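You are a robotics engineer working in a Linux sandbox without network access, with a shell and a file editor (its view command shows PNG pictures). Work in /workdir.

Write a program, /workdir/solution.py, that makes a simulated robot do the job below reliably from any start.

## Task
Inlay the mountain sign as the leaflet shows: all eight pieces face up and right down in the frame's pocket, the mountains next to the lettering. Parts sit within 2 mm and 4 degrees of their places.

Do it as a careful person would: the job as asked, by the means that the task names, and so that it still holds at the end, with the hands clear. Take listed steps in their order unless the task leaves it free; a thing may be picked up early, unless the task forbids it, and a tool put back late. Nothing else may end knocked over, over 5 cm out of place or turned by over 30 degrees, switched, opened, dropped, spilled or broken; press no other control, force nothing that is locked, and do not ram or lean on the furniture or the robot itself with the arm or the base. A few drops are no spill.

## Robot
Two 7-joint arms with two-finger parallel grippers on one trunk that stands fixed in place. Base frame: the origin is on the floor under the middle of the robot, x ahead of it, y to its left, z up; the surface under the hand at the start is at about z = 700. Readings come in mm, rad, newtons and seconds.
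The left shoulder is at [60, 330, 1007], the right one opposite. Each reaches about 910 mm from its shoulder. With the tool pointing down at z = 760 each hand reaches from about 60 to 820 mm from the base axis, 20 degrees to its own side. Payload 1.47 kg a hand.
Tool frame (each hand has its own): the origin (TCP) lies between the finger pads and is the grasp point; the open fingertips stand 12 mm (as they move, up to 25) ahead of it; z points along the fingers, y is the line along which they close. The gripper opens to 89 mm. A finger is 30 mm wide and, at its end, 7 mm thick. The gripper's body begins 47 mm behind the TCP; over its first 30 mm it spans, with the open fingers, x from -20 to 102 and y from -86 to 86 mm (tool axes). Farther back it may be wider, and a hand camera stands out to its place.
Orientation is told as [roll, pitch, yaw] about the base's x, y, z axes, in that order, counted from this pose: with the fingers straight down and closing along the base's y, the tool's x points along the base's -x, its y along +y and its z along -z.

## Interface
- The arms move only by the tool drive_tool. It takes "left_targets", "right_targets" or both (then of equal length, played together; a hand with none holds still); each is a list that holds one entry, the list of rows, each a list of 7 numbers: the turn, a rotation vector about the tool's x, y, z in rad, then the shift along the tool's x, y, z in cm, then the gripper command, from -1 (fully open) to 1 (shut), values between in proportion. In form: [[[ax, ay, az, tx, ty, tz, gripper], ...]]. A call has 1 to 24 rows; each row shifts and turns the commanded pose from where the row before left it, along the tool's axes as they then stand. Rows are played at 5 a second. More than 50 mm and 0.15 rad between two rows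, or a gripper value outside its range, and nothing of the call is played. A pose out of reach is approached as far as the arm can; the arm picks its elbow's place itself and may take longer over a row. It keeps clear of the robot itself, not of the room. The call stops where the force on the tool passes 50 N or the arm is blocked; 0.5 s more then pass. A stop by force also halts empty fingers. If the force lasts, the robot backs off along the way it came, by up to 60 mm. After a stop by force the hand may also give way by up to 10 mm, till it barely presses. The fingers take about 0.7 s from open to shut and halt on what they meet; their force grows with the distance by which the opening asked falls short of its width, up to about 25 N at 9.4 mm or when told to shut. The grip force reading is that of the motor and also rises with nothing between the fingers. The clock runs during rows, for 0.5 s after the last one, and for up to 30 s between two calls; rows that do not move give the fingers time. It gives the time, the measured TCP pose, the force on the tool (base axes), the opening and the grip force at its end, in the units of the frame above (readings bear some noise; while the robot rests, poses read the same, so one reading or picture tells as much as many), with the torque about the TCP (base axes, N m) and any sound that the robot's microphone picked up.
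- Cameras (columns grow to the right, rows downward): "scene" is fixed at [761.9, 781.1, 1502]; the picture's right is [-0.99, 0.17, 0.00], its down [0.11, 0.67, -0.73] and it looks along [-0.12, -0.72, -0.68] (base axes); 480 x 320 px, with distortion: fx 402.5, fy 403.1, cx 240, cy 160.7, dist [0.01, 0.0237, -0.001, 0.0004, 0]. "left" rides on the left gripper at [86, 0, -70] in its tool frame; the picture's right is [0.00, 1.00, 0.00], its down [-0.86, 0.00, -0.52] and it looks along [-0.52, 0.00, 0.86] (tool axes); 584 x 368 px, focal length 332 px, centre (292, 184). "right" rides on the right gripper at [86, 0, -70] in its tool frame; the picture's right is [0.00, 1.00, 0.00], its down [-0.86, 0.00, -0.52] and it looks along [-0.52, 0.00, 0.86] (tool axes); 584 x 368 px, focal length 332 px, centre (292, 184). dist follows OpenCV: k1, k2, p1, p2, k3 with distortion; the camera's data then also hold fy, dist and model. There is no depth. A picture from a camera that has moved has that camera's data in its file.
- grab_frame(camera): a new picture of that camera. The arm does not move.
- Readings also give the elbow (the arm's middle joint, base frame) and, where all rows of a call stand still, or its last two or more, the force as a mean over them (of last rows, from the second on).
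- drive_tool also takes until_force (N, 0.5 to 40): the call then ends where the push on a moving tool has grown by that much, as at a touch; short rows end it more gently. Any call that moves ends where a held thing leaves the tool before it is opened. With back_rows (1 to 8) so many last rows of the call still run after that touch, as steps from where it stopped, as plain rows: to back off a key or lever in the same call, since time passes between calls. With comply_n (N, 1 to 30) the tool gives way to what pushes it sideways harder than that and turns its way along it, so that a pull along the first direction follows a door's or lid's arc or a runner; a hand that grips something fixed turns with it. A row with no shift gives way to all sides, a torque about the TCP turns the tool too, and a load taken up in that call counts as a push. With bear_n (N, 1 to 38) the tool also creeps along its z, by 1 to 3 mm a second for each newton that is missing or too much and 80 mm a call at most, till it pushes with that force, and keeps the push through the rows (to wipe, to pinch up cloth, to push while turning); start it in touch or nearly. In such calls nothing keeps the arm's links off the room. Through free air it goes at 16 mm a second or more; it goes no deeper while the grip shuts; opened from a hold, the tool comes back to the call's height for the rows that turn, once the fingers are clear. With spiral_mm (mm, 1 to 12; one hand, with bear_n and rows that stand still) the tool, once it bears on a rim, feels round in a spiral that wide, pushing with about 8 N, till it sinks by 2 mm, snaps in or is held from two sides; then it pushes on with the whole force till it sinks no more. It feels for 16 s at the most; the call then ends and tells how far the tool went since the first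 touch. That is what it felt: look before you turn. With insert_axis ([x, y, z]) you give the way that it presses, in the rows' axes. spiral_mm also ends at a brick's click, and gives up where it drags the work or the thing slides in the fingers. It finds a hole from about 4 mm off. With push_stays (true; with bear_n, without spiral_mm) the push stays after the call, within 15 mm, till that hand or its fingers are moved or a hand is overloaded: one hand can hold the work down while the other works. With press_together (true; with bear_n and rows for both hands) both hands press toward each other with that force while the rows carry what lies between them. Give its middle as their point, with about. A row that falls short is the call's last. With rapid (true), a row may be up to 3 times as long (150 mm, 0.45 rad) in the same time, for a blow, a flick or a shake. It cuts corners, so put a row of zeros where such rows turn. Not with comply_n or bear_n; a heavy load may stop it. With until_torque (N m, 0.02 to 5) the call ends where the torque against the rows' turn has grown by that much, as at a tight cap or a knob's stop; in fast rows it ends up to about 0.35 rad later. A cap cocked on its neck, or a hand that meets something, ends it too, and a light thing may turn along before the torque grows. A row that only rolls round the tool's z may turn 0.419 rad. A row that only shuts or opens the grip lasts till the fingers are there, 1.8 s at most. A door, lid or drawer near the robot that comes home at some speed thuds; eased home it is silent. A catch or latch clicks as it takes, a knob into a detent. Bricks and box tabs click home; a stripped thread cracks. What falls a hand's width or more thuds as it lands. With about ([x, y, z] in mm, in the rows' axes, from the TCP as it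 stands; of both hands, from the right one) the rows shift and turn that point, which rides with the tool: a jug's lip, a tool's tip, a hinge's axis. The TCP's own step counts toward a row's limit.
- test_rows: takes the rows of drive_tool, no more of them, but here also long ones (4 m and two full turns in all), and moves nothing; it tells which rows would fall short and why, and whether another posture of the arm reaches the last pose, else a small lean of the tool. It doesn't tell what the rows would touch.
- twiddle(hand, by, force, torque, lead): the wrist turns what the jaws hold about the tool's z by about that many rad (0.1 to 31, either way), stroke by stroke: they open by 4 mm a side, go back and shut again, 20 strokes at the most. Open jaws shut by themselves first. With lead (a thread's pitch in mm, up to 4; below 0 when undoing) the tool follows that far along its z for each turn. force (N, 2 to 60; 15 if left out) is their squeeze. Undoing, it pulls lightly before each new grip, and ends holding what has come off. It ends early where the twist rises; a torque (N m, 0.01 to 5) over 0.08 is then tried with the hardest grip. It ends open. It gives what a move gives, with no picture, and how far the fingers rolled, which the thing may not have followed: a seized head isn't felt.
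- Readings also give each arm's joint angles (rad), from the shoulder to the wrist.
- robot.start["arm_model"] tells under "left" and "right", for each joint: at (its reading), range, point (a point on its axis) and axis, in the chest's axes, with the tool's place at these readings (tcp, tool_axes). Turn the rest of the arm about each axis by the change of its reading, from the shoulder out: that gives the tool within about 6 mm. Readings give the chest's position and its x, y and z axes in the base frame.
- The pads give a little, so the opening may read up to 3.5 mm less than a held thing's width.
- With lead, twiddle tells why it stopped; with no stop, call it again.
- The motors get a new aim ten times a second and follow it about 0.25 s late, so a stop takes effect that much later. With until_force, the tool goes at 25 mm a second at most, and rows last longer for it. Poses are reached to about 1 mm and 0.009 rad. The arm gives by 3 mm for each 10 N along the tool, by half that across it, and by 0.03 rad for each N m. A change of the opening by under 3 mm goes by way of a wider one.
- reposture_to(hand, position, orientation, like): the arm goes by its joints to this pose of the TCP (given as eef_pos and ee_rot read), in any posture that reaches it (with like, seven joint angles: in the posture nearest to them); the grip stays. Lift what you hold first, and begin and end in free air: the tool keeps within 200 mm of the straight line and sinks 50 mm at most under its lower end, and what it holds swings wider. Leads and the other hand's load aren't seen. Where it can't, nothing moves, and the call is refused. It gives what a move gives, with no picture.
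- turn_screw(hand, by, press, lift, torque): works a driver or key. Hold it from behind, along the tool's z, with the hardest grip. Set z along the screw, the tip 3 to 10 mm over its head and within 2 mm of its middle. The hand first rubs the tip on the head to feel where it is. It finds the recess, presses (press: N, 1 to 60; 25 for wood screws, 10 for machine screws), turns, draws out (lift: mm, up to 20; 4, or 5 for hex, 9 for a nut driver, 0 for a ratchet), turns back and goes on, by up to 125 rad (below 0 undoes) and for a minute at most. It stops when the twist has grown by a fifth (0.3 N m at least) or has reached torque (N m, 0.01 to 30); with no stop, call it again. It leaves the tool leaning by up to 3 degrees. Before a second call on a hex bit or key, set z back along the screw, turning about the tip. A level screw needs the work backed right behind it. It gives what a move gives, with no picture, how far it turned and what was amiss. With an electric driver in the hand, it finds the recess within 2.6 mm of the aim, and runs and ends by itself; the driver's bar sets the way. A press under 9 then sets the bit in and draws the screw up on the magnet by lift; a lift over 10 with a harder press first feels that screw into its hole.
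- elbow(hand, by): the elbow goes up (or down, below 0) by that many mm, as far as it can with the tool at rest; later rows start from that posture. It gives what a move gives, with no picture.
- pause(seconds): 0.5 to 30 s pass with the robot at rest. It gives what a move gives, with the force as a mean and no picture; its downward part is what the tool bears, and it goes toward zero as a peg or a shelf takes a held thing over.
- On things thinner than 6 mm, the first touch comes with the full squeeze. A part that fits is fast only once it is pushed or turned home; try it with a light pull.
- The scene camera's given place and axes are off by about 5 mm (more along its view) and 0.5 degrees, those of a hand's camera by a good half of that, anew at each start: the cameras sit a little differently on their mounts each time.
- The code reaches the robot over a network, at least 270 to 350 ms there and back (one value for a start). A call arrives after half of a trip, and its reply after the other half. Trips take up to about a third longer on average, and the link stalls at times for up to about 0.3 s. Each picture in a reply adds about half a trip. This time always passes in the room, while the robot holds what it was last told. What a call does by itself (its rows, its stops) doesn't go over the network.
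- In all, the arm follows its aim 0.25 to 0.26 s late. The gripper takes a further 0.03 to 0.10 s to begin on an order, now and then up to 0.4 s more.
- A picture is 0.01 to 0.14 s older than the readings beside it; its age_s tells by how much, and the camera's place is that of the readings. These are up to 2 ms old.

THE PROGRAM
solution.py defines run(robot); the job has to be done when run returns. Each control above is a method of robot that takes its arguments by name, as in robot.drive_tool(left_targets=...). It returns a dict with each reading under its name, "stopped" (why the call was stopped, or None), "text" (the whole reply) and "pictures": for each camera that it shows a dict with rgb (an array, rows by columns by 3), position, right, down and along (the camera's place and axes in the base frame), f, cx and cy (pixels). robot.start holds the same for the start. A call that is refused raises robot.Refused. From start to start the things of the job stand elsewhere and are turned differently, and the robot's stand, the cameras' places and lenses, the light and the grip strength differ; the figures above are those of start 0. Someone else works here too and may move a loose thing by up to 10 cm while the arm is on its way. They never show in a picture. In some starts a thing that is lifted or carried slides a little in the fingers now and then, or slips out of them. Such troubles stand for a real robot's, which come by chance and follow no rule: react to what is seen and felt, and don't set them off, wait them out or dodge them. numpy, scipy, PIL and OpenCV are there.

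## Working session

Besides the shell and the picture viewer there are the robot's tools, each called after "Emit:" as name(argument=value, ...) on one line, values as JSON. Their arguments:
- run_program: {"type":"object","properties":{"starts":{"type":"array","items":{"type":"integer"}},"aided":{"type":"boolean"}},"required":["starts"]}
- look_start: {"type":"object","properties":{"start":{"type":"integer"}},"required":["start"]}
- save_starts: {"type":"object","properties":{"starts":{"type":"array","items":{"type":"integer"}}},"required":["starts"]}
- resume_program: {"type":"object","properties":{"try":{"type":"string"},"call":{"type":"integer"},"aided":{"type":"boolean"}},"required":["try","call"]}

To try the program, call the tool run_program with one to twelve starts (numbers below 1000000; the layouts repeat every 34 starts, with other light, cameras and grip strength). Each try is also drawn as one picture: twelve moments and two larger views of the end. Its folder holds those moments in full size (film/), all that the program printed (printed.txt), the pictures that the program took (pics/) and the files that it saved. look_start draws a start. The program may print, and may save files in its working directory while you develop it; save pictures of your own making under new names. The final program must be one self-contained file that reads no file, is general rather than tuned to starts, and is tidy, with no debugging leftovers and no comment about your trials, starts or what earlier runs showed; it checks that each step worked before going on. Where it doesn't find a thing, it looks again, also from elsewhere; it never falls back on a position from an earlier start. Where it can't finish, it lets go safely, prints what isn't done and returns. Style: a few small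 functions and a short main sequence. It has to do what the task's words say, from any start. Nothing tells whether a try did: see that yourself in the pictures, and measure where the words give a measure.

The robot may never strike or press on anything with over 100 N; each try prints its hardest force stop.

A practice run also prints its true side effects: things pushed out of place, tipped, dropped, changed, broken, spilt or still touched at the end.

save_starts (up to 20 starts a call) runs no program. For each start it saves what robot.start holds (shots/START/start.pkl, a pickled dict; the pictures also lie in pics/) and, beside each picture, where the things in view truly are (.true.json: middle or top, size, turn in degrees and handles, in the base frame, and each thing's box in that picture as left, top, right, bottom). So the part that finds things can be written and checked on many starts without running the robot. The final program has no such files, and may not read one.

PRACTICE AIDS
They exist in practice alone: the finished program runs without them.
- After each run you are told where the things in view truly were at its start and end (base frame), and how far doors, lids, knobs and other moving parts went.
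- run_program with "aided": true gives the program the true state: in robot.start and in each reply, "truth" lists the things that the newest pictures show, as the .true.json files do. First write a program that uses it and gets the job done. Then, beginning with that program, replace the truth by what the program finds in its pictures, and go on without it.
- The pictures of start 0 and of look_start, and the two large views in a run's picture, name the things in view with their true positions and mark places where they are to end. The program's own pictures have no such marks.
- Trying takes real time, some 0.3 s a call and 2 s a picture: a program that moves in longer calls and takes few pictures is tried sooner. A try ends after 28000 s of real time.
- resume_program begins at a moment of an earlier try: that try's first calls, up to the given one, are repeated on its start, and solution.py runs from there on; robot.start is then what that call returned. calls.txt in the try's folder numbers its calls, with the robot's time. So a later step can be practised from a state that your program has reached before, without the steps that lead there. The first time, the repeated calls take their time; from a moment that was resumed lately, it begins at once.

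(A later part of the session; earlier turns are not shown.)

```bash
cd /workdir && sed -n 200,430p src/d_plan.py
```

```text
    """Tool pose in a piece's axes for a grip on the top of its two parallel sides.

    The fingers then fit over the neighbours: they stay short of the piece's underside by more
    than the pocket is shallower than it, and beside a sky piece they stay behind the peaks.
    """
    pose, pad = pad_points(WIDTH, azimuth, lean, PINCH)
    ys = np.sort(piece.outline[:, 1])
    if piece.sky:
        along = ys[1] + 4 - pad_points(WIDTH, azimuth, lean, DEEP)[1][:, 1].min()
    else:
        along = min(0, ys[2] - 14) - pad[:, 1].mean()
    across = (piece.outline[:, 0].min() + piece.outline[:, 0].max()) / 2
    return shift(across, along, piece.height) @ pose


def jaws(piece):
    """Lines along which a piece can be squeezed: direction, middle, its depth, width and strain."""
    half = piece.height / 2
    yield np.array([0, 0, 1.0]), np.array([0, 0, half]), DEEP + 7, piece.height, 0.0
    square = [np.arctan2(*(b - a)[::-1]) % np.pi for a, b, _ in sides(piece.outline)]
    for azimuth in np.unique(np.round(np.r_[square, np.arange(24) * np.pi / 24], 5)):
        along, across = apply(turn(z=-azimuth), at_height(piece.outline, 0)).T[:2]
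        width = np.ptp(across)
        one, other = along[across < across.min() + 0.01], along[across > across.max() - 0.01]
        low, high = max(one.min(), other.min()), min(one.max(), other.max())
        if low - high < 0.25 * width and width < OPEN - 9:
            strain = 0.4 * (4 - len(one) - len(other)) + 4 * max(0, low - high) / width
            spots = [((low + high) / 2, 0)]
            if high - low > 16:             # parallel sides: also at the ends, and by the top
                spots = itertools.product((np.clip(0, low + 8, high - 8), low + 2, high - 2),
                                          (0, DEEP - PINCH))
            for spot, higher in spots:
                middle = apply(turn(z=azimuth), np.array([spot, across.min() + width / 2, half]))
                yield (turn(z=azimuth)[:3, 1], middle, half + higher, width,
                       strain + abs(spot) / 25 + higher / 4)


def holds(piece, up):
    """Deep grips from above on a piece: the tool's pose in its axes, width and strain."""
    for line, middle, depth, width, strain in jaws(piece):
        steep = line @ up
        if abs(steep) < 0.7:
            top, axes = unit(up - steep * line), np.eye(4)
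            axes[:3] = np.c_[np.cross(line, top), line, top, middle + depth * top]
            for flip, lean in itertools.product((0, np.pi), np.radians(np.arange(-60, 46, 5))):
                pose, pad = pad_points(width, flip, lean, DEEP + 4 * abs(lean))
                yield (axes @ shift(*-pad[:, :2].mean(0)) @ pose, width,
                       strain + 2 * abs(lean) + 2 * abs(steep))


def attitudes(piece, pose):
    """How a piece that lies so may be let go on z = 0, in groups that are no worse than that.

    The first group is flat, or leaning so as to fall face up; then on a side; then face down.
    """
    leaning = tipped(piece, 0.7) if slant(pose) > 0.3 else []
    groups = [[np.eye(4), *leaning], tipped(piece, np.pi / 2), tipped(piece, np.pi)[:1]]
    return [[shift(z=-apply(t, piece.corners)[:, 2].min()) @ t for t in group]
            for group in groups[:1 + round(slant(pose) / (np.pi / 2))]]


class Plan:
    """One pick and place: the tool's pose in the piece's axes, and where the piece is to go."""

    def __init__(self, arm, grasp, width, cost, limit, goal=None):
        self.arm, self.grasp, self.width, self.cost, self.limit = arm, grasp, width, cost, limit
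        self.goal = goal                    # a pose on the table, or None for its slot
        self.gap = self.origin = None       # the fingers' opening, and where the piece was taken


def hover(pose):
    """Where the hand waits before a grasp: back along the fingers, with the piece in view."""
    return pose @ shift(z=-60)


def lifted(pose):
    """Where the hand carries a piece that it takes up or lays down at this pose."""
    return pose @ shift(z=LIFT / pose[2, 2])


def overhead(arm, pose):
    """Where the hand comes down from to reach this pose over the frame."""
    return raised(arm, pose, pose[2, 3] + LIFT)


def room_to_grasp(bench, plan, place):
    """The best opening of the fingers for a piece at a place, and the clearance with it."""
    pose, best = place @ plan.grasp, (-np.inf, None)
    if not (plan.arm.reaches(pose, plan.limit) and plan.arm.reaches(hover(pose), plan.limit)):
        return best
    if any(alike(pose, other, 8, 0.12) for other in bench.failed) or bench.catches(pose, plan.width):
        return best
    for spare in (9.0, 6.0, 3.5):
        gap = min(OPEN, plan.width + 2 * spare)
        free = (gap - plan.width) / 2 - 1
        for back in (0, 30, 60):
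            if free > max(best[0], 0):
                free = min(free, bench.clearance(plan.arm, pose @ shift(z=-back), gap))
        best = max(best, (free, gap))
        if not -7 < free < 5:
            break
    return best


def slot_plans(bench, piece):
    """Pinches with which an arm can put a piece into its slot, the most comfortable first."""
    plans = []
    for arm, azimuth, lean in itertools.product(bench.arms, (np.pi / 2, -np.pi / 2),
                                                np.radians(np.arange(-20, 21, 4))):
        grasp = pinch(piece, azimuth, lean)
        pose = bench.frame.pose @ piece.slot @ grasp
        if not arm.works_at(pose):
            continue
        crowding = bench.crowding(arm, pose, WIDTH + 10)
        if crowding < 1.6:
            cost = (12 * lean ** 2 + 2 * abs(lean) + max(0, arm.posture(pose)[0] - 600) / 50
                    + crowding + 0.4 * (arm is not bench.active) + 0.3 * (not arm.calibrated))
            plans.append(Plan(arm, grasp, WIDTH, cost, WORK_STRETCH))
    return sorted(plans, key=lambda p: p.cost)


def direct_plans(bench, piece):
    """Ways to take a piece from where it lies straight into its slot."""
    plans, possible = [], slot_plans(bench, piece) if slant(piece.pose) < 0.05 else []
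    for plan in possible:
        if plan.cost > possible[0].cost + 1.5:
            break
        free, plan.gap = room_to_grasp(bench, plan, piece.pose)
        if free >= 2:
            rolls = [plan.arm.posture(place @ plan.grasp)[1]
                     for place in (piece.pose, bench.frame.pose @ piece.slot)]
            extra = (max(0, 5 - free) / 5 + 0.1 * abs(rolls[0] - rolls[1])
                     + bench.crowding(plan.arm, piece.pose @ plan.grasp, plan.gap))
            plans.append((plan.cost + extra, plan))
    return [plan for _, plan in sorted(plans, key=lambda p: p[0])]


def astray(bench, spot):
    """How far a spot lies outside the part of the table on which the things were found."""
    hull = cv2.convexHull(np.array(bench.ground, np.float32))
    return max(0, -cv2.pointPolygonTest(hull, tuple(map(float, spot)), True))


def free_spots(bench):
    """Points of that part of the table, the roomiest first."""
    (x0, y0), (x1, y1) = np.min(bench.ground, axis=0), np.max(bench.ground, axis=0)
    spots = np.array([spot for spot in np.mgrid[x0:x1:12, y0:y1:12].reshape(2, -1).T
                      if astray(bench, spot) < 5])
    room = cKDTree(bench.points[:, :2]).query(spots)[0]
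    chosen = []
    for spot in spots[np.argsort(-room)][:(room > 30).sum()]:
        if all(np.linalg.norm(spot - other) > 30 for other in chosen):
            chosen.append(spot)
    return chosen[:12]


def table_plans(bench, piece, pose, group):
    """Holds on a piece that lies so, with an attitude to let go in as the goal, cheapest first."""
    plans = []
    for (grasp, width, strain), attitude in itertools.product(holds(piece, pose[2, :3]), group):
        take, leave, boxes = pose @ grasp, shift(z=TABLE) @ attitude @ grasp, hand_boxes(width + 7)
        if leave[2, 2] < -0.48 and over_table(take, boxes) > 0 and over_table(leave, boxes) >= 4:
            cost = strain + 3 * (0 < slant(attitude) < 1) + 3 * max(0, leave[2, 2] + 0.7)
            plans += [Plan(arm, grasp, width, cost, FULL_STRETCH, attitude) for arm in bench.arms]
    return sorted(plans, key=lambda p: p.cost)


def resting_place(bench, piece, plan, attitude):
    """Where a piece held by this plan can be let go in this attitude, and be taken up again."""
    if slant(attitude) < 1:
        rest, onward = np.eye(4), slot_plans(bench, piece)[:8]
    else:
        better = attitudes(piece, attitude)[-2]
        rest, onward = attitude, table_plans(bench, piece, shift(z=TABLE) @ attitude, better)[:16]
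    ground, best = cKDTree(bench.points[:, :2]), (np.inf, None)
    for spot, extra in itertools.product(free_spots(bench), sorted(np.pi - around(12), key=abs)):
        base = shift(*spot, bench.level) @ turn(z=heading(bench.frame.pose) + extra)
        margin = ground.query(apply(base @ rest, piece.shell)[:, :2])[0].min()
        way = apart(piece.pose @ plan.grasp, base @ attitude @ plan.grasp)
        cost = max(0, 25 - margin) / 15
        cost += np.dot(way, (0.004, 0.5)) if slant(attitude) else 0.3 * abs(extra)
        if margin < 8 or cost >= best[0] or room_to_grasp(bench, plan, base @ attitude)[0] < 4:
            continue
        then = next((p for p in onward if room_to_grasp(bench, p, base @ rest)[0] >= 4), None)
        cost += then.cost - onward[0].cost if then else 5
        best = min(best, (cost, base @ attitude), key=lambda b: b[0])
    return best[1]


def fetch_plans(bench, piece):
    """Ways to bring a piece from an awkward place to a better one on the table."""
    for group in attitudes(piece, piece.pose):
        plans = []
        for plan in table_plans(bench, piece, piece.pose, group):
            arm, take = plan.arm, piece.pose @ plan.grasp
            free, plan.gap = room_to_grasp(bench, plan, piece.pose)
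            if free > 0:
                plan.cost += (max(0, 6 - free) / 2 + 0.3 * (arm is not bench.active)
                              + bench.crowding(arm, take, plan.gap) / 2
                              + max(0, arm.posture(take)[0] - 615) / 30)
                plans.append(plan)
        for plan in sorted(plans, key=lambda p: p.cost)[:15]:
            plan.goal = resting_place(bench, piece, plan, plan.goal)
            if plan.goal is not None:
                yield plan


def way_out(bench, piece):
    """A short slide that frees a piece: up what it leans on, or to where it has the most room."""
    if 0.08 < slant(piece.pose) < 0.8:
        return -16 * unit(piece.pose[:2, 2])
    body = apply(piece.pose, piece.shell)
    walls = cKDTree(bench.points[bench.points[:, 2] > body[:, 2].min() + 3, :2])
    middle, best = body.mean(0)[:2], (-np.inf, np.zeros(2))
    for angle in around(16):
        before = -np.inf
        for step in np.outer(np.arange(0, 41, 5), [np.cos(angle), np.sin(angle)]):
            distance = walls.query(body[:, :2] + step, distance_upper_bound=30)[0].clip(0, 30)
            room = distance.mean() + distance.min() - astray(bench, middle + step)
            if room < before - 0.5 or astray(bench, middle + step) > max(10, astray(bench, middle)):
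                break
            best, before = max(best, (room, step), key=lambda b: b[0]), max(before, room)
    return best[1]
```

```bash
cd /workdir && cat src/e_job.py
```

```text
# ---------------------------------------------------------------- looking round

def way_to(bench, arm, pose):
    if arm.load is None:
        return route(bench, arm, arm.pose, arm.roll, pose, arm.gap)
    load = apply(inverse(arm.load.grasp), arm.load.shell)
    return route(bench, arm, arm.pose, arm.roll, pose, arm.read("finger_gap"), load)


def travel(bench, arm, pose):
    """Go to a pose, feeling the way if it is tight."""
    path, tight = way_to(bench, arm, pose)
    if path is None:
        raise Trouble(f"no way for the {arm.side} arm")
    arm.follow(path, **{"until_force": 1.5 * TOUCH} if tight else {})
    arm.raise_elbow()


def try_travel(bench, arm, pose):
    """Go to a pose if there is a clear way and the robot says that it gets through."""
    path, tight = way_to(bench, arm, pose)
    if tight or not arm.can_follow([path]):
        return False
    arm.follow(path)
    arm.raise_elbow()
    return True


def rise(bench, arm):
    if arm.pose[2, 3] < HIGH - 10:
        travel(bench, arm, raised(arm, arm.pose, HIGH))


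def park(bench, arm):
    """Take a hand up and back to its shoulder, out of the other's way."""
    place = shift(arm.shoulder[0] + 250, arm.shoulder[1] * 1.05, HIGH + 10)
    poses = [place @ tool(azimuth) for azimuth in around(36)]
    pose = min(filter(arm.reaches, poses), key=lambda p: abs(arm.posture(p)[1] - arm.roll))
    if arm.twisted:
        top = raised(arm, arm.pose, HIGH)
        arm.drive(way_to(bench, arm, top)[0] or glide(arm.pose, top))
        if arm.pose[2, 3] < HIGH - 40:
            raise Trouble(f"the {arm.side} arm does not come up")
        arm.unwind(pose)
    elif apart(arm.pose, place)[0] > 30:
        if not bench.surveyed:
            rise(bench, arm)
        travel(bench, arm, pose)


def use(bench, arm):
    if bench.active is not arm:
        park(bench, next(other for other in bench.arms if other is not arm))
        bench.active = arm
    arm.raise_elbow()
    if arm.twisted:
        park(bench, arm)
    if not bench.surveyed:
        rise(bench, arm)


def look_at(bench, arm, target, distance, unlike=(), **wishes):
    """A view of a point from the first new viewpoint that the arm gets to, in a list."""
    poses = (pose for pose in viewpoints(bench, arm, target, distance, **wishes)
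             if all(apart(pose @ arm.mount, view.camera)[0] > 70 for view in unlike))
    if any(try_travel(bench, arm, pose) for pose in itertools.islice(poses, 0, 30, 2)):
        return [arm.look()]
    return []


def nearest_arm(bench, point):
    return min(bench.arms, key=lambda arm: np.linalg.norm(point - arm.shoulder))


def find_frame(bench, views):
    """Look for the frame in these views, then from high over the rest of the table."""
    sweep = iter([(550, 150), (550, -150), (550, 400), (700, 0), (400, 0), (550, -400)])
    spread, last = (FLAT, [bench.frame.pose]) if bench.surveyed else (LEVEL, [])
    while True:
        found = [sighting for view in views
                 for sighting in sightings(bench.frame, [view], bench.level, spread, last)]
        score, pose = max(found, key=lambda s: s[0], default=(0, None))
        log("frame", [round(s[0], 2) for s in found], pose)
        if score > 0.65 - 0.01 * len(bench.inlaid):
            bench.frame.pose = pose
            return bench.refresh()
        spot = next(sweep, None)
        if spot is None:
            raise Trouble("the frame is not in sight")
        target = np.array([*spot, TABLE])
        use(bench, nearest_arm(bench, target))
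        bench.active.gap = OPEN
        views = look_at(bench, bench.active, target, 480, lowest=HIGH - 10)


def circle(bench, arm, target, distance):
    """Up to three near views of a point from different sides."""
    views, side = [], np.sign(arm.roll)
    for roll, lean, share in ((0.9, -0.2, 1.0), (1.8, 0.15, 1.0), (2.5, -0.3, 1.1)):
        views += look_at(bench, arm, target, distance * share, views, roll=side * roll, lean=lean)
    return views


def touch(bench, arm, point, above):
    """Feel down onto a point with the shut fingertips. Returns how much higher they stop."""
    pose = touching(bench, arm, point)
    arm.gap = SHUT
    travel(bench, arm, shift(z=above) @ pose)
    arm.feel(shift(z=-9) @ pose, TOUCH, step=2.0)
    log("touched", arm.pose[2, 3] - pose[2, 3], arm.read("wrist_force"), arm.reading["stopped"])
    return arm.pose[2, 3] - pose[2, 3]


def calibrate(bench, arm, views=()):
    """Find how the camera sits on the hand, from near views of the frame and a touch on it."""
    frame, reaches = bench.frame, (16, 8, 4, 3, 2, 2)
    arm.gap = SHUT
    near = circle(bench, arm, apply(frame.pose, np.array([0, 0, RIM])), 240)
    if len(near) < 2:
        raise Trouble(f"the {arm.side} hand gets no good look at the frame")
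    views = [view.behind(bench.inlaid) for view in [*views, *near]]
    spread = FLAT if bench.surveyed else LEVEL
    pose, support = fit(frame, frame.pose, views, spread, reaches, mount=True)
    log("mount", support, pose)
    if support < 0.6:
        arm.mount = arm.given_mount
        raise Trouble("the frame does not look the same from all sides")
    frame.pose = pose
    bench.refresh()
    if not bench.surveyed:
        height = touch(bench, arm, apply(pose, np.array([0, -64, RIM])), 20)
        arm.move(overhead(arm, arm.pose))
        if abs(height) > 5:
            raise Trouble("the frame does not feel as high as it looks")
        frame.pose, _ = fit(frame, shift(z=height) @ pose, views, FLAT, reaches, mount=True)
    log("calibrated", arm.side, inverse(arm.given_mount) @ arm.mount, frame.pose)
    arm.calibrated = True
    return near


def ready(bench, arm):
    use(bench, arm)
    if not arm.calibrated:
        calibrate(bench, arm)


def find_pieces(bench, views, seen=()):
    """Give each other loose piece that lies flat in view the best sighting that is left for it."""
    seen = list(seen)
    found = [(score, piece, pose) for piece in bench.pieces if piece not in seen + bench.inlaid
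             for score, pose in sightings(piece, views, bench.level, FLAT)]
    for score, piece, pose in sorted(found, key=lambda f: -f[0]):
        taken = any(apart(pose, other.pose)[0] < 25 for other in seen + bench.inlaid)
        moved = piece.pose is not None and apart(pose, piece.pose)[0] > 15
        if score > (0.84 if moved else 0.72) and piece not in seen and not taken:
            log("found", piece.name, score, pose)
            bench.ground += [pose[:2, 3]] * (piece.pose is None)
            piece.pose = pose
            seen.append(piece)
    own = [apply(t.pose, t.skin) for t in [bench.frame, *seen]]
    bench.others = bench.others[cKDTree(np.concatenate(own)).query(bench.others)[0] > 15]
    bench.refresh()


def note_obstacles(bench, scans, clouds):
    """Keep the stereo points that stand over the table in groups and show in other views too."""
    views, rows = [scan[0] for scan in scans], []
    for view, cloud in zip(views, clouds):
        points = apply(view.camera, cloud)
        points = points[(points[:, 2] > bench.level + 10) & (points[:, 2] < HIGH - 35)]
        rows.append(np.c_[points, witnessed(points, [v for v in views if v is not view])])
    rows = np.concatenate(rows)
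    rows = rows[np.unique(np.round(rows[:, :3] / 4), axis=0, return_index=True)[1]]
    points, tree = rows[:, :3], cKDTree(rows[:, :3])
    sums = [(len(near), *rows[near, 3:].sum(0)) for near in tree.query_ball_point(points, 20)]
    company, shown, confirmed = np.reshape(sums, (-1, 3)).T
    lonely = tree.query_ball_point(points, 100, return_length=True) < 60
    adrift = lonely & (points[:, 2] > TABLE + 120)
    own = cKDTree(apply(bench.frame.pose, bench.frame.skin)).query(points)[0] < 15
    bench.others = points[(company >= 12) & (confirmed >= 0.75 * shown) & ~adrift & ~own]
    bench.refresh()


def survey(bench):
    """Find the frame, the pieces and whatever else stands near them."""
    find_frame(bench, [arm.look() for arm in bench.arms])
    arm = nearest_arm(bench, bench.frame.pose[:3, 3])
    arm.gap = OPEN
    use(bench, arm)
    scans = [[arm.look() for step in sidesteps(arm, pose) if try_travel(bench, arm, step)]
             for pose in stations(bench, arm.look())]
    scans = [scan for scan in scans if len(scan) == 3]
    if len(scans) < 4:
        raise Trouble("too few viewpoints")
    views = [scan[0] for scan in scans]
    arm.white = table_white(np.concatenate([view.rgb for view in views]))
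    clouds = [stereo(scan[0], scan[1:]) for scan in scans]
    find_frame(bench, views)
    note_obstacles(bench, scans, clouds)
    near = calibrate(bench, arm, views)
    note_obstacles(bench, scans, clouds)
    bench.ground.append(bench.frame.pose[:2, 3])
    find_pieces(bench, views + near)
    bench.surveyed = True


def overview(bench, distance):
    """Find the frame again and note slots that have become empty. Returns the view, in a list."""
    bench.refresh()
    use(bench, bench.active)
    bench.active.gap = OPEN
    views = look_at(bench, bench.active, bench.frame.pose[:3, 3], distance)
    find_frame(bench, views)
    for view, piece in itertools.product(views, bench.inlaid):
        if sample(view.masks["maple"], view.project(piece.pose, piece.face)).mean() > 0.5:
            log("EMPTY", piece.name)
            piece.pose, piece.inlaid, piece.pressed = None, False, False
    bench.refresh()
    return views


def search(bench, piece, spot):
    """Look closely round a spot. Returns whether the piece lies there."""
    target = np.r_[spot[:2], bench.level + RIM]
    arms = [arm for arm in (bench.active, *bench.arms) if list(viewpoints(bench, arm, target, 280))]
    if not arms:
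        return False
    ready(bench, arms[0])
    arms[0].gap = OPEN
    views = circle(bench, arms[0], target, 280)
    if not views:
        return False
    guesses = [pose for _, pose in sightings(piece, views, bench.level, FLAT)[:2]]
    guesses += [bench.frame.pose @ piece.slot] * (not piece.pressed)
    bench.refresh(without=piece)
    merit, support, pose = locate(piece, [view.among(bench.relief) for view in views],
                                  spot[:2], bench.level, guesses)
    log("located", piece.name, merit, support, pose, None if pose is None else inverse(bench.frame.pose @ piece.slot) @ pose)
    found = bool(merit > 1.65 and support > 0.55)
    if found:
        piece.pose = pose
    find_pieces(bench, views, [piece] * found)
    return found


def seek(bench, piece):
    """Find the frame again, then a piece: where it was last, and else all round the frame."""
    overview(bench, 380)
    spots = [apply(bench.frame.pose, 210 * np.array([np.cos(angle), np.sin(angle), 0]))
             for angle in around(6) - np.pi / 2]
    spots.insert(0, bench.frame.pose[:3, 3])
    for spot in spots if piece.pose is None else [piece.pose[:3, 3], *spots]:
        last = piece.pose
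        if search(bench, piece, spot):
            return
        if piece.pose is not last and search(bench, piece, piece.pose[:3, 3]):
            return                      # it was glimpsed elsewhere, and a close look bears that out
    raise Trouble(f"the {piece.name} is not in sight")
```

```bash
cd /workdir && cat src/f_work.py; cat dev/brief.sh; cat dev/logpatch.py
```

```text
# ---------------------------------------------------------------- handling the pieces

# Offsets from each piece's slot along the frame's x and y: where it comes down beside its
# neighbours, and where it enters the pocket after easing them aside.
WAYS_IN = {False: [((1.5, 1.5), (1.2, 1.2)), ((8.0, 1.5), (-0.5, 1.5)),
                   ((8.0, 1.5), (-0.7, 1.5)), ((8.0, 1.5), (-1.0, 1.5))],
           True: [((-5.0, 4.0), (0.9, -0.7)), ((4.0, 7.0), (0.3, -1.1)),
                  ((3.5, 7.0), (0.0, -1.1)), ((5.0, 3.5), (-0.6, -0.6))]}
SNUG = (-0.5, -0.6)                                     # where a mountain is let go
HELD = np.array([1, 1, 0.2, 0.01, 0.003, 0.003])        # spreads of a piece that sits fast
SLID = np.array([10, 1, 6, 0.01, 0.3, 0.01])            # and of one that slides, in tool axes


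def track(thing, pose, view, spread):
    """The pose of a thing that is where it is expected, or nearly so."""
    fits = [fit(thing, pose, [view], spread, (4, 3, 2), within=1.3)]
    if fits[0][1] < 0.8:
        fits.append(fit(thing, pose, [view], spread, (24, 12, 6, 4, 3, 2), within=1.3))
    found, support = max(fits, key=lambda f: f[1] + 0.08 * (f is fits[0]))
    log("  track", thing.name, [f[1] for f in fits], inverse(pose) @ found)
    if support < (0.45 if apart(fits[0][0], fits[-1][0])[0] < 0.5 else 0.6):
        raise Trouble(f"the {thing.name} is not where it was")
    return found


def watch(arm):
    """See how the piece sits in the fingers. Returns the view."""
    view, piece = arm.look(), arm.load
    expected = view.hand @ inverse(piece.grasp)
    pose, support = fit(piece, expected, [view], HELD, (4, 3, 2))
    log("  watch", piece.name, support, inverse(expected) @ pose)
    if support < 0.75:
        slid, other = fit(piece, expected, [view], SLID, (24, 12, 6, 4, 3, 2), axes=piece.grasp)
        moved = np.abs(view.project(slid, piece.corners) - view.project(pose, piece.corners)).max()
        log("  slid?", other, moved, inverse(expected) @ slid)
        if other > support + 0.15 and (moved > 4 or support < 0.5):
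            pose, support = slid, other
    if support < 0.35:
        raise Trouble(f"the {piece.name} sits badly in the fingers")
    piece.pose, piece.grasp = pose, inverse(pose) @ view.hand
    return view


def feasible(bench, piece, plan):
    """Whether there is a clear way through a plan, and the robot says that it gets through."""
    arm, take = plan.arm, piece.pose @ plan.grasp
    leave = (bench.frame.pose @ piece.slot if plan.goal is None else plan.goal) @ plan.grasp
    arrive = overhead(arm, leave) if plan.goal is None else lifted(leave)
    come, tight = route(bench, arm, arm.pose, arm.roll, hover(take), plan.gap)
    if not tight:
        carry, tight = route(bench, arm, lifted(take), arm.posture(take)[1], arrive, plan.width,
                             apply(inverse(plan.grasp), piece.shell))
    return not tight and arm.can_follow([come, [take], [lifted(take), *carry], [leave]])


def choose_plan(bench, piece):
    bench.refresh(without=piece)
    for plan in itertools.chain(direct_plans(bench, piece)[:6], fetch_plans(bench, piece)):
        bench.refresh()
        ready(bench, plan.arm)
        bench.refresh(without=piece)
        log("PLAN", piece.name, plan.arm.side, plan.cost, plan.width, plan.gap, plan.grasp, plan.goal)
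        if feasible(bench, piece, plan):
            return plan
    return None


def pick(bench, piece, plan):
    def aim():
        if slant(piece.pose) < 0.01:
            piece.pose = track(piece, piece.pose, arm.look().among(bench.relief), FLAT)
        return piece.pose @ plan.grasp

    arm = plan.arm
    arm.gap = plan.gap
    travel(bench, arm, hover(piece.pose @ plan.grasp))
    pose = aim()
    if arm.feel(pose, TOUCH) and arm.feel(pose, TOUCH):
        log("met", inverse(pose) @ arm.pose, arm.read("wrist_force"))
        bench.failed.append(pose)
        arm.move(hover(pose))
        raise Trouble(f"the fingers met something beside the {piece.name}")
    pose = aim()                        # shutting on a piece that has moved would fling it away
    arm.settle(pose)
    held = arm.close_on(plan.width)
    plan.origin, piece.grasp = piece.pose, inverse(piece.pose) @ arm.pose
    log("gripped", arm.read("finger_gap"), plan.width, inverse(plan.grasp) @ piece.grasp, arm.read("wrist_force"))
    if not held or arm.pose[2, 3] > pose[2, 3] + 1.5:
        bench.failed.append(pose)
        arm.grip(plan.gap)
        arm.move(hover(pose))
        raise Trouble(f"the fingers missed the {piece.name}")
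    arm.load, piece.pressed = piece, False
    clear = shift(z=10 if piece.pose[2, 3] > bench.level + 5 else 2) @ pose
    arm.follow(glide(arm.pose, clear, step=12) + glide(clear, lifted(clear), step=12))
    watch(arm)


def lay(bench, plan, place):
    """Set the held piece down on the table and let go of it."""
    arm, piece = plan.arm, plan.arm.load
    pose = place @ piece.grasp
    travel(bench, arm, lifted(pose))
    if not arm.feel(shift(z=6) @ pose, TOUCH):
        arm.feel(shift(z=-4) @ pose, TOUCH, step=1.0)
    log("laid", inverse(place) @ arm.pose @ inverse(piece.grasp))
    if arm.pose[2, 3] > pose[2, 3] + 12:
        arm.move(hover(pose))
        bench.others = np.r_[bench.others, apply(place, piece.face[::5] * [1, 1, 0.6])]
        raise Trouble(f"something lies where the {piece.name} was to be laid")
    piece.pose = place
    arm.grip(plan.gap)
    arm.move(hover(arm.pose))


def put_aside(bench, plan):
    """Lay the held piece down wherever there is room."""
    piece = plan.arm.load
    bench.refresh(without=piece)
    places = (resting_place(bench, piece, plan, attitude)
              for group in attitudes(piece, plan.origin) for attitude in group)
    lay(bench, plan, next((place for place in places if place is not None), plan.origin))


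def insert(bench, arm):
    """Start the held piece into its slot and let go of it there."""
    def hand(offset, height):
        """The hand's pose with the piece's underside so high over the frame's face."""
        return bench.frame.pose @ shift(*offset, RIM - FLOOR + height) @ piece.slot @ piece.grasp

    def look():
        view = watch(arm).behind([piece, *bench.inlaid])
        bench.frame.pose = track(bench.frame, bench.frame.pose, view, SETTLED)
        bench.refresh(without=piece)

    def where():
        return inverse(hand((0, 0), 0) @ inverse(piece.grasp)) @ arm.pose @ inverse(piece.grasp), arm.lowest - face, arm.read("wrist_force"), bool(arm.reading["stopped"])

    piece = arm.load
    # The fingertips come down as far as the left neighbour's face, if there is one.
    face = bench.level + FLOOR + piece.height - (0 if piece.strip else PINCH - 2)
    beside, first = np.array(WAYS_IN[piece.sky][piece.strip])
    x, y = 1.2 * unit(first - beside)
    travel(bench, arm, overhead(arm, hand(beside, FLOOR - RIM)))
    for aim in first + [(0, 0), (x, y), (x - y, y + x), (x + y, y - x)]:
        look()
        arm.move(hand(beside, 20))
        arm.settle(hand(beside, 20))
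        if arm.feel(shift(z=-17) @ arm.pose, TOUCH, step=3.0):
            beside = 1.7 * beside
        else:
            look()
            arm.feel(hand(aim, 2), 2 * TOUCH, step=1.5)
            arm.settle(hand(aim, 2))
            log("aimed", *where())
            arm.feel(shift(z=face - 1.5 - arm.lowest) @ arm.pose, 1.5 * TOUCH, step=1.0)
        log("entered", *where())
        if arm.lowest < face + 0.7 or arm.pose[2, 3] < hand(aim, -2)[2, 3]:
            step = (0, 0) if piece.sky else hand(SNUG, 0)[:2, 3] - arm.pose[:2, 3]
            ease = 1 if arm.read("wrist_force")[2] > 3 else 0
            arm.feel(shift(*step, ease) @ arm.pose, TOUCH, step=1.0)
            log("rested", *where())
            piece.pose = bench.frame.pose @ piece.slot
            arm.grip(WIDTH + 7)
            return arm.move(shift(z=14) @ arm.pose)
        arm.move(shift(z=hand(aim, 22)[2, 3] - arm.pose[2, 3]) @ arm.pose)
    raise Trouble(f"the {piece.name} does not go into its slot")


def drag(arm, step):
    """Slide what lies under the fingertips along, bearing lightly on it."""
    arm.drive(glide(arm.pose, shift(*step) @ arm.pose, step=2.0), rest=3, bear_n=TOUCH)


def press(bench, arm, piece):
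    """Push a piece home with the shut fingertips, and feel that it is right down."""
    spot, slot = np.array([0, 4 * piece.sky, piece.height]), bench.frame.pose @ piece.slot
    bench.refresh(without=piece)
    start, home = apply(piece.pose, spot), apply(slot, spot)
    height = touch(bench, arm, start, 16) + start[2] - home[2]
    off = np.linalg.norm((home - start)[:2])
    slide = height > -1.5 and off > (1 if height > 1.5 else 2.5)
    if slide:
        drag(arm, (home - start)[:2] * (1 + 1 / off))
        log("slid", height, arm.lowest - home[2], arm.read("wrist_force"))
    piece.pressed, piece.inlaid = True, abs(height) < 1.5 and not slide
    arm.move(overhead(arm, arm.pose))
    if not piece.inlaid:
        raise Trouble(f"the {piece.name} is not seen to be right home")


def nudge(bench, piece):
    """Drag a piece that the fingers cannot get round to where there is more room."""
    arm = nearest_arm(bench, piece.pose[:3, 3])
    ready(bench, arm)
    bench.refresh(without=piece)
    body, step = apply(piece.pose, piece.shell), way_out(bench, piece)
    middle = body.mean(0) + np.r_[6 * unit(step), 0]
    middle[2] = body[np.hypot(*(body - middle)[:, :2].T) < 12, 2].max()
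    log("nudge", piece.name, step)
    if abs(touch(bench, arm, middle, 16)) < 8:
        drag(arm, step)
        piece.pose = shift(*step) @ piece.pose
    arm.move(overhead(arm, arm.pose))
    seek(bench, piece)


def advance(bench, piece):
    """Inlay a piece, or first bring it to a place from where that can be done."""
    distance, angle = apart(piece.pose, bench.frame.pose @ piece.slot)
    if distance < (2.5 if piece.pressed else 9) and angle < 0.3:
        return press(bench, bench.active, piece)
    bench.plan = plan = choose_plan(bench, piece)
    if plan is None:
        return nudge(bench, piece)
    pick(bench, piece, plan)
    if plan.goal is None:
        insert(bench, plan.arm)
        press(bench, plan.arm, piece)
    else:
        lay(bench, plan, plan.goal)
        if slant(plan.goal) > 0.05:
            seek(bench, piece)


def inspect(bench):
    """Look at the sign, and take back the tick from each piece that does not show in its slot."""
    views = overview(bench, 300)
    for piece in bench.inlaid:
        bench.refresh(without=piece)
        for view in views:
            pose, support = fit(piece, piece.pose, [view.among(bench.relief)], FLAT, (4, 3, 2),
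                                within=1.3)
            colour = sample(view.masks[piece.colour], view.project(pose, piece.face)).mean()
            log("inspect", piece.name, support, colour, inverse(piece.pose) @ pose)
            piece.inlaid = support > 0.4 and colour > 0.6 and apart(pose, piece.pose)[0] < 4
        piece.pressed = False


def free_hand(bench):
    """Draw the working hand back, and lay down what it holds."""
    for arm in bench.arms:
        if arm.pose[2, 3] < bench.level + 90:
            arm.feel(raised(arm, arm.pose @ shift(z=-20), arm.pose[2, 3] + 30), 3 * TOUCH)
        if arm.load:
            put_aside(bench, bench.plan)


def recover(bench):
    free_hand(bench)
    if bench.due:
        seek(bench, bench.due)


def persist(robot, step, remedy, tries):
    """Call step until it returns without trouble, with the remedy in between.

    A picture that shows too little to compute with counts as trouble too.
    """
    for attempt in range(tries):
        try:
            if attempt:
                remedy()
            return step()
        except (Trouble, robot.Refused, ValueError, cv2.error) as trouble:
            print(f"Looking again: {trouble}.")
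    raise Trouble("too many tries")


def inlay(bench):
    """Inlay the piece that is due, if there is one."""
    piece = bench.due
    for _ in range(6):
        if piece is None or piece is not bench.due:
            return
        if piece.pose is None:
            raise Trouble(f"the {piece.name} has to be found first")
        advance(bench, piece)
    raise Trouble(f"the {piece.name} cannot be brought to a handy place")


def inlay_all(robot, bench):
    for _ in 2 * bench.pieces:
        persist(robot, lambda: inlay(bench), lambda: recover(bench), 10)


def withdraw(bench):
    free_hand(bench)
    bench.refresh()
    if bench.active:
        park(bench, bench.active)


def run(robot):
    bench = Bench(robot)
    try:
        persist(robot, lambda: survey(bench), lambda: free_hand(bench), 3)
        inlay_all(robot, bench)
        persist(robot, lambda: inspect(bench), lambda: free_hand(bench), 3)
        inlay_all(robot, bench)
    except Trouble as trouble:
        print(f"Giving up: {trouble}.")
    try:
        persist(robot, lambda: withdraw(bench), lambda: None, 3)
    except Trouble:
        print("Not done: the hand could not be drawn back.")
    for piece in bench.pieces:
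        if not piece.inlaid:
            print(f"Not done: the {piece.name} is not inlaid.")
#!/bin/sh
# one line per event of some runs
for r in "$@"; do echo "== $r"; grep -E "Looking again|TIGHT|nudge|STOP|Not done|Giving|located|PLAN|FLIP|LETGO|EMPTY|NUDGE|slid |laid|test:" /workdir/runs/$r/printed.txt | grep -v "on purpose\|STOP.*left the tool" | sed -E 's/(blue|brown|red) (sky|mountain) piece /\2/; s/Looking again/!!/; s/mountain/M/; s/sky/S/' | awk '{ if ($3=="located") {print $1,"loc",$4,$5,$6,$9,$10,$11,$12,$13} else if ($3=="PLAN"||$3=="FLIP") {print $1,$3,$4,$5,$6,$7,$8,($NF=="None"?"slot":"table " $(NF-4) " " $(NF-1) " " $NF)} else if ($3=="laid") {print "laid",$4,$5,$6} else print substr($0,1,120) }' | tr '\n' '|' | cut -c1-4500; echo; done
import pickle as _pk
np.set_printoptions(precision=2,suppress=True,linewidth=200)
def _fmt(x):
    if isinstance(x,str): return x[:70]
    if isinstance(x,np.ndarray) and x.shape==(4,4):
        r=rotvec(x)
        if abs(x[2,2])>.5 and x[2,2]>0: return f"<{x[0,3]:.1f} {x[1,3]:.1f} {x[2,3]:.1f} yaw {np.degrees(heading(x)):.1f} tilt {np.degrees(x[2,0]):.1f},{np.degrees(x[2,1]):.1f}>"
        return f"<{x[0,3]:.1f} {x[1,3]:.1f} {x[2,3]:.1f} az {np.degrees(np.arctan2(-x[1,0],-x[0,0])):.1f} z {x[0,2]:.2f},{x[1,2]:.2f}>"
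    if isinstance(x,(float,np.floating)): return f"{x:.2f}"
    if isinstance(x,(list,tuple)): return '['+' '.join(map(_fmt,x))+']'
    return str(x)
_S={'n':0,'clock':0,'views':[]}
def log(*a): print(f"[{_S['n']} {_S['clock']:.0f}s]",*map(_fmt,a))
class _Proxy:
    def __init__(s,r): s._r=r; s.start=r.start; s.Refused=r.Refused
    def __getattr__(s,k):
        f=getattr(s._r,k)
        def g(**kw):
            _S['n']+=1; r=f(**kw); _S['clock']=r.get('clock',_S['clock'])
            if k=='test_rows' and 'short' in r['text']: print('  test:',r['text'][:300])
            if r.get('stopped') and 'as much as was asked' not in r['stopped']: print('  STOP',r['stopped'][:200])
            return r
        return g
_look=Arm.look
def _look2(self):
    pic=self.robot.grab_frame(camera=self.side)["pictures"][self.side]
    _S['views'].append(dict(n=_S['n'],side=self.side,pic={k:v for k,v in pic.items() if k!='rgb'},jpg=cv2.imencode('.png',pic['rgb'])[1],given=self.given_mount,mount=self.mount,white=self.white,gap=self.read("finger_gap"),pos=self.read("eef_pos"),rot=self.read("ee_rot")))
    return View(self,pic)
Arm.look=_look2
_follow=Arm.follow
def _follow2(self,poses,**o):
    if o: log('TIGHT')
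    try: _follow(self,poses,**o)
    finally:
        if len(poses)>6:
            s,r,_,_=self.posture(self.pose)
            log('  at',self.side,self.pose,f'stretch {s:.0f} roll {r:.2f}/{self.roll:.2f}')
Arm.follow=_follow2
_track=track
def track(thing,pose,view,*a,**k):
    r=None
    try:
        r=_track(thing,pose,view,*a,**k); return r
    finally: _S.setdefault('tracks',[]).append((len(_S['views'])-1,thing.name,pose,r))
_watch=watch
def watch(arm):
    piece=arm.load; g=piece.grasp; ok=False
    try:
        v=_watch(arm); ok=True; return v
    finally: _S.setdefault('tracks',[]).append((len(_S['views'])-1,piece.name,arm.pose@inverse(g),piece.pose if ok else None))
_run=run
_Bench=Bench
class Bench(_Bench):
    def __init__(s,r): _Bench.__init__(s,r); _S['bench']=s
def run(robot):
    try: _run(_Proxy(robot))
    finally:
        b=_S.get('bench')
        _pk.dump(dict(views=_S['views'],others=b.others,tracks=_S.get('tracks'),poses=[t.pose for t in [b.frame,*b.pieces]],ground=b.ground),open('dbg.pkl','wb'))
```

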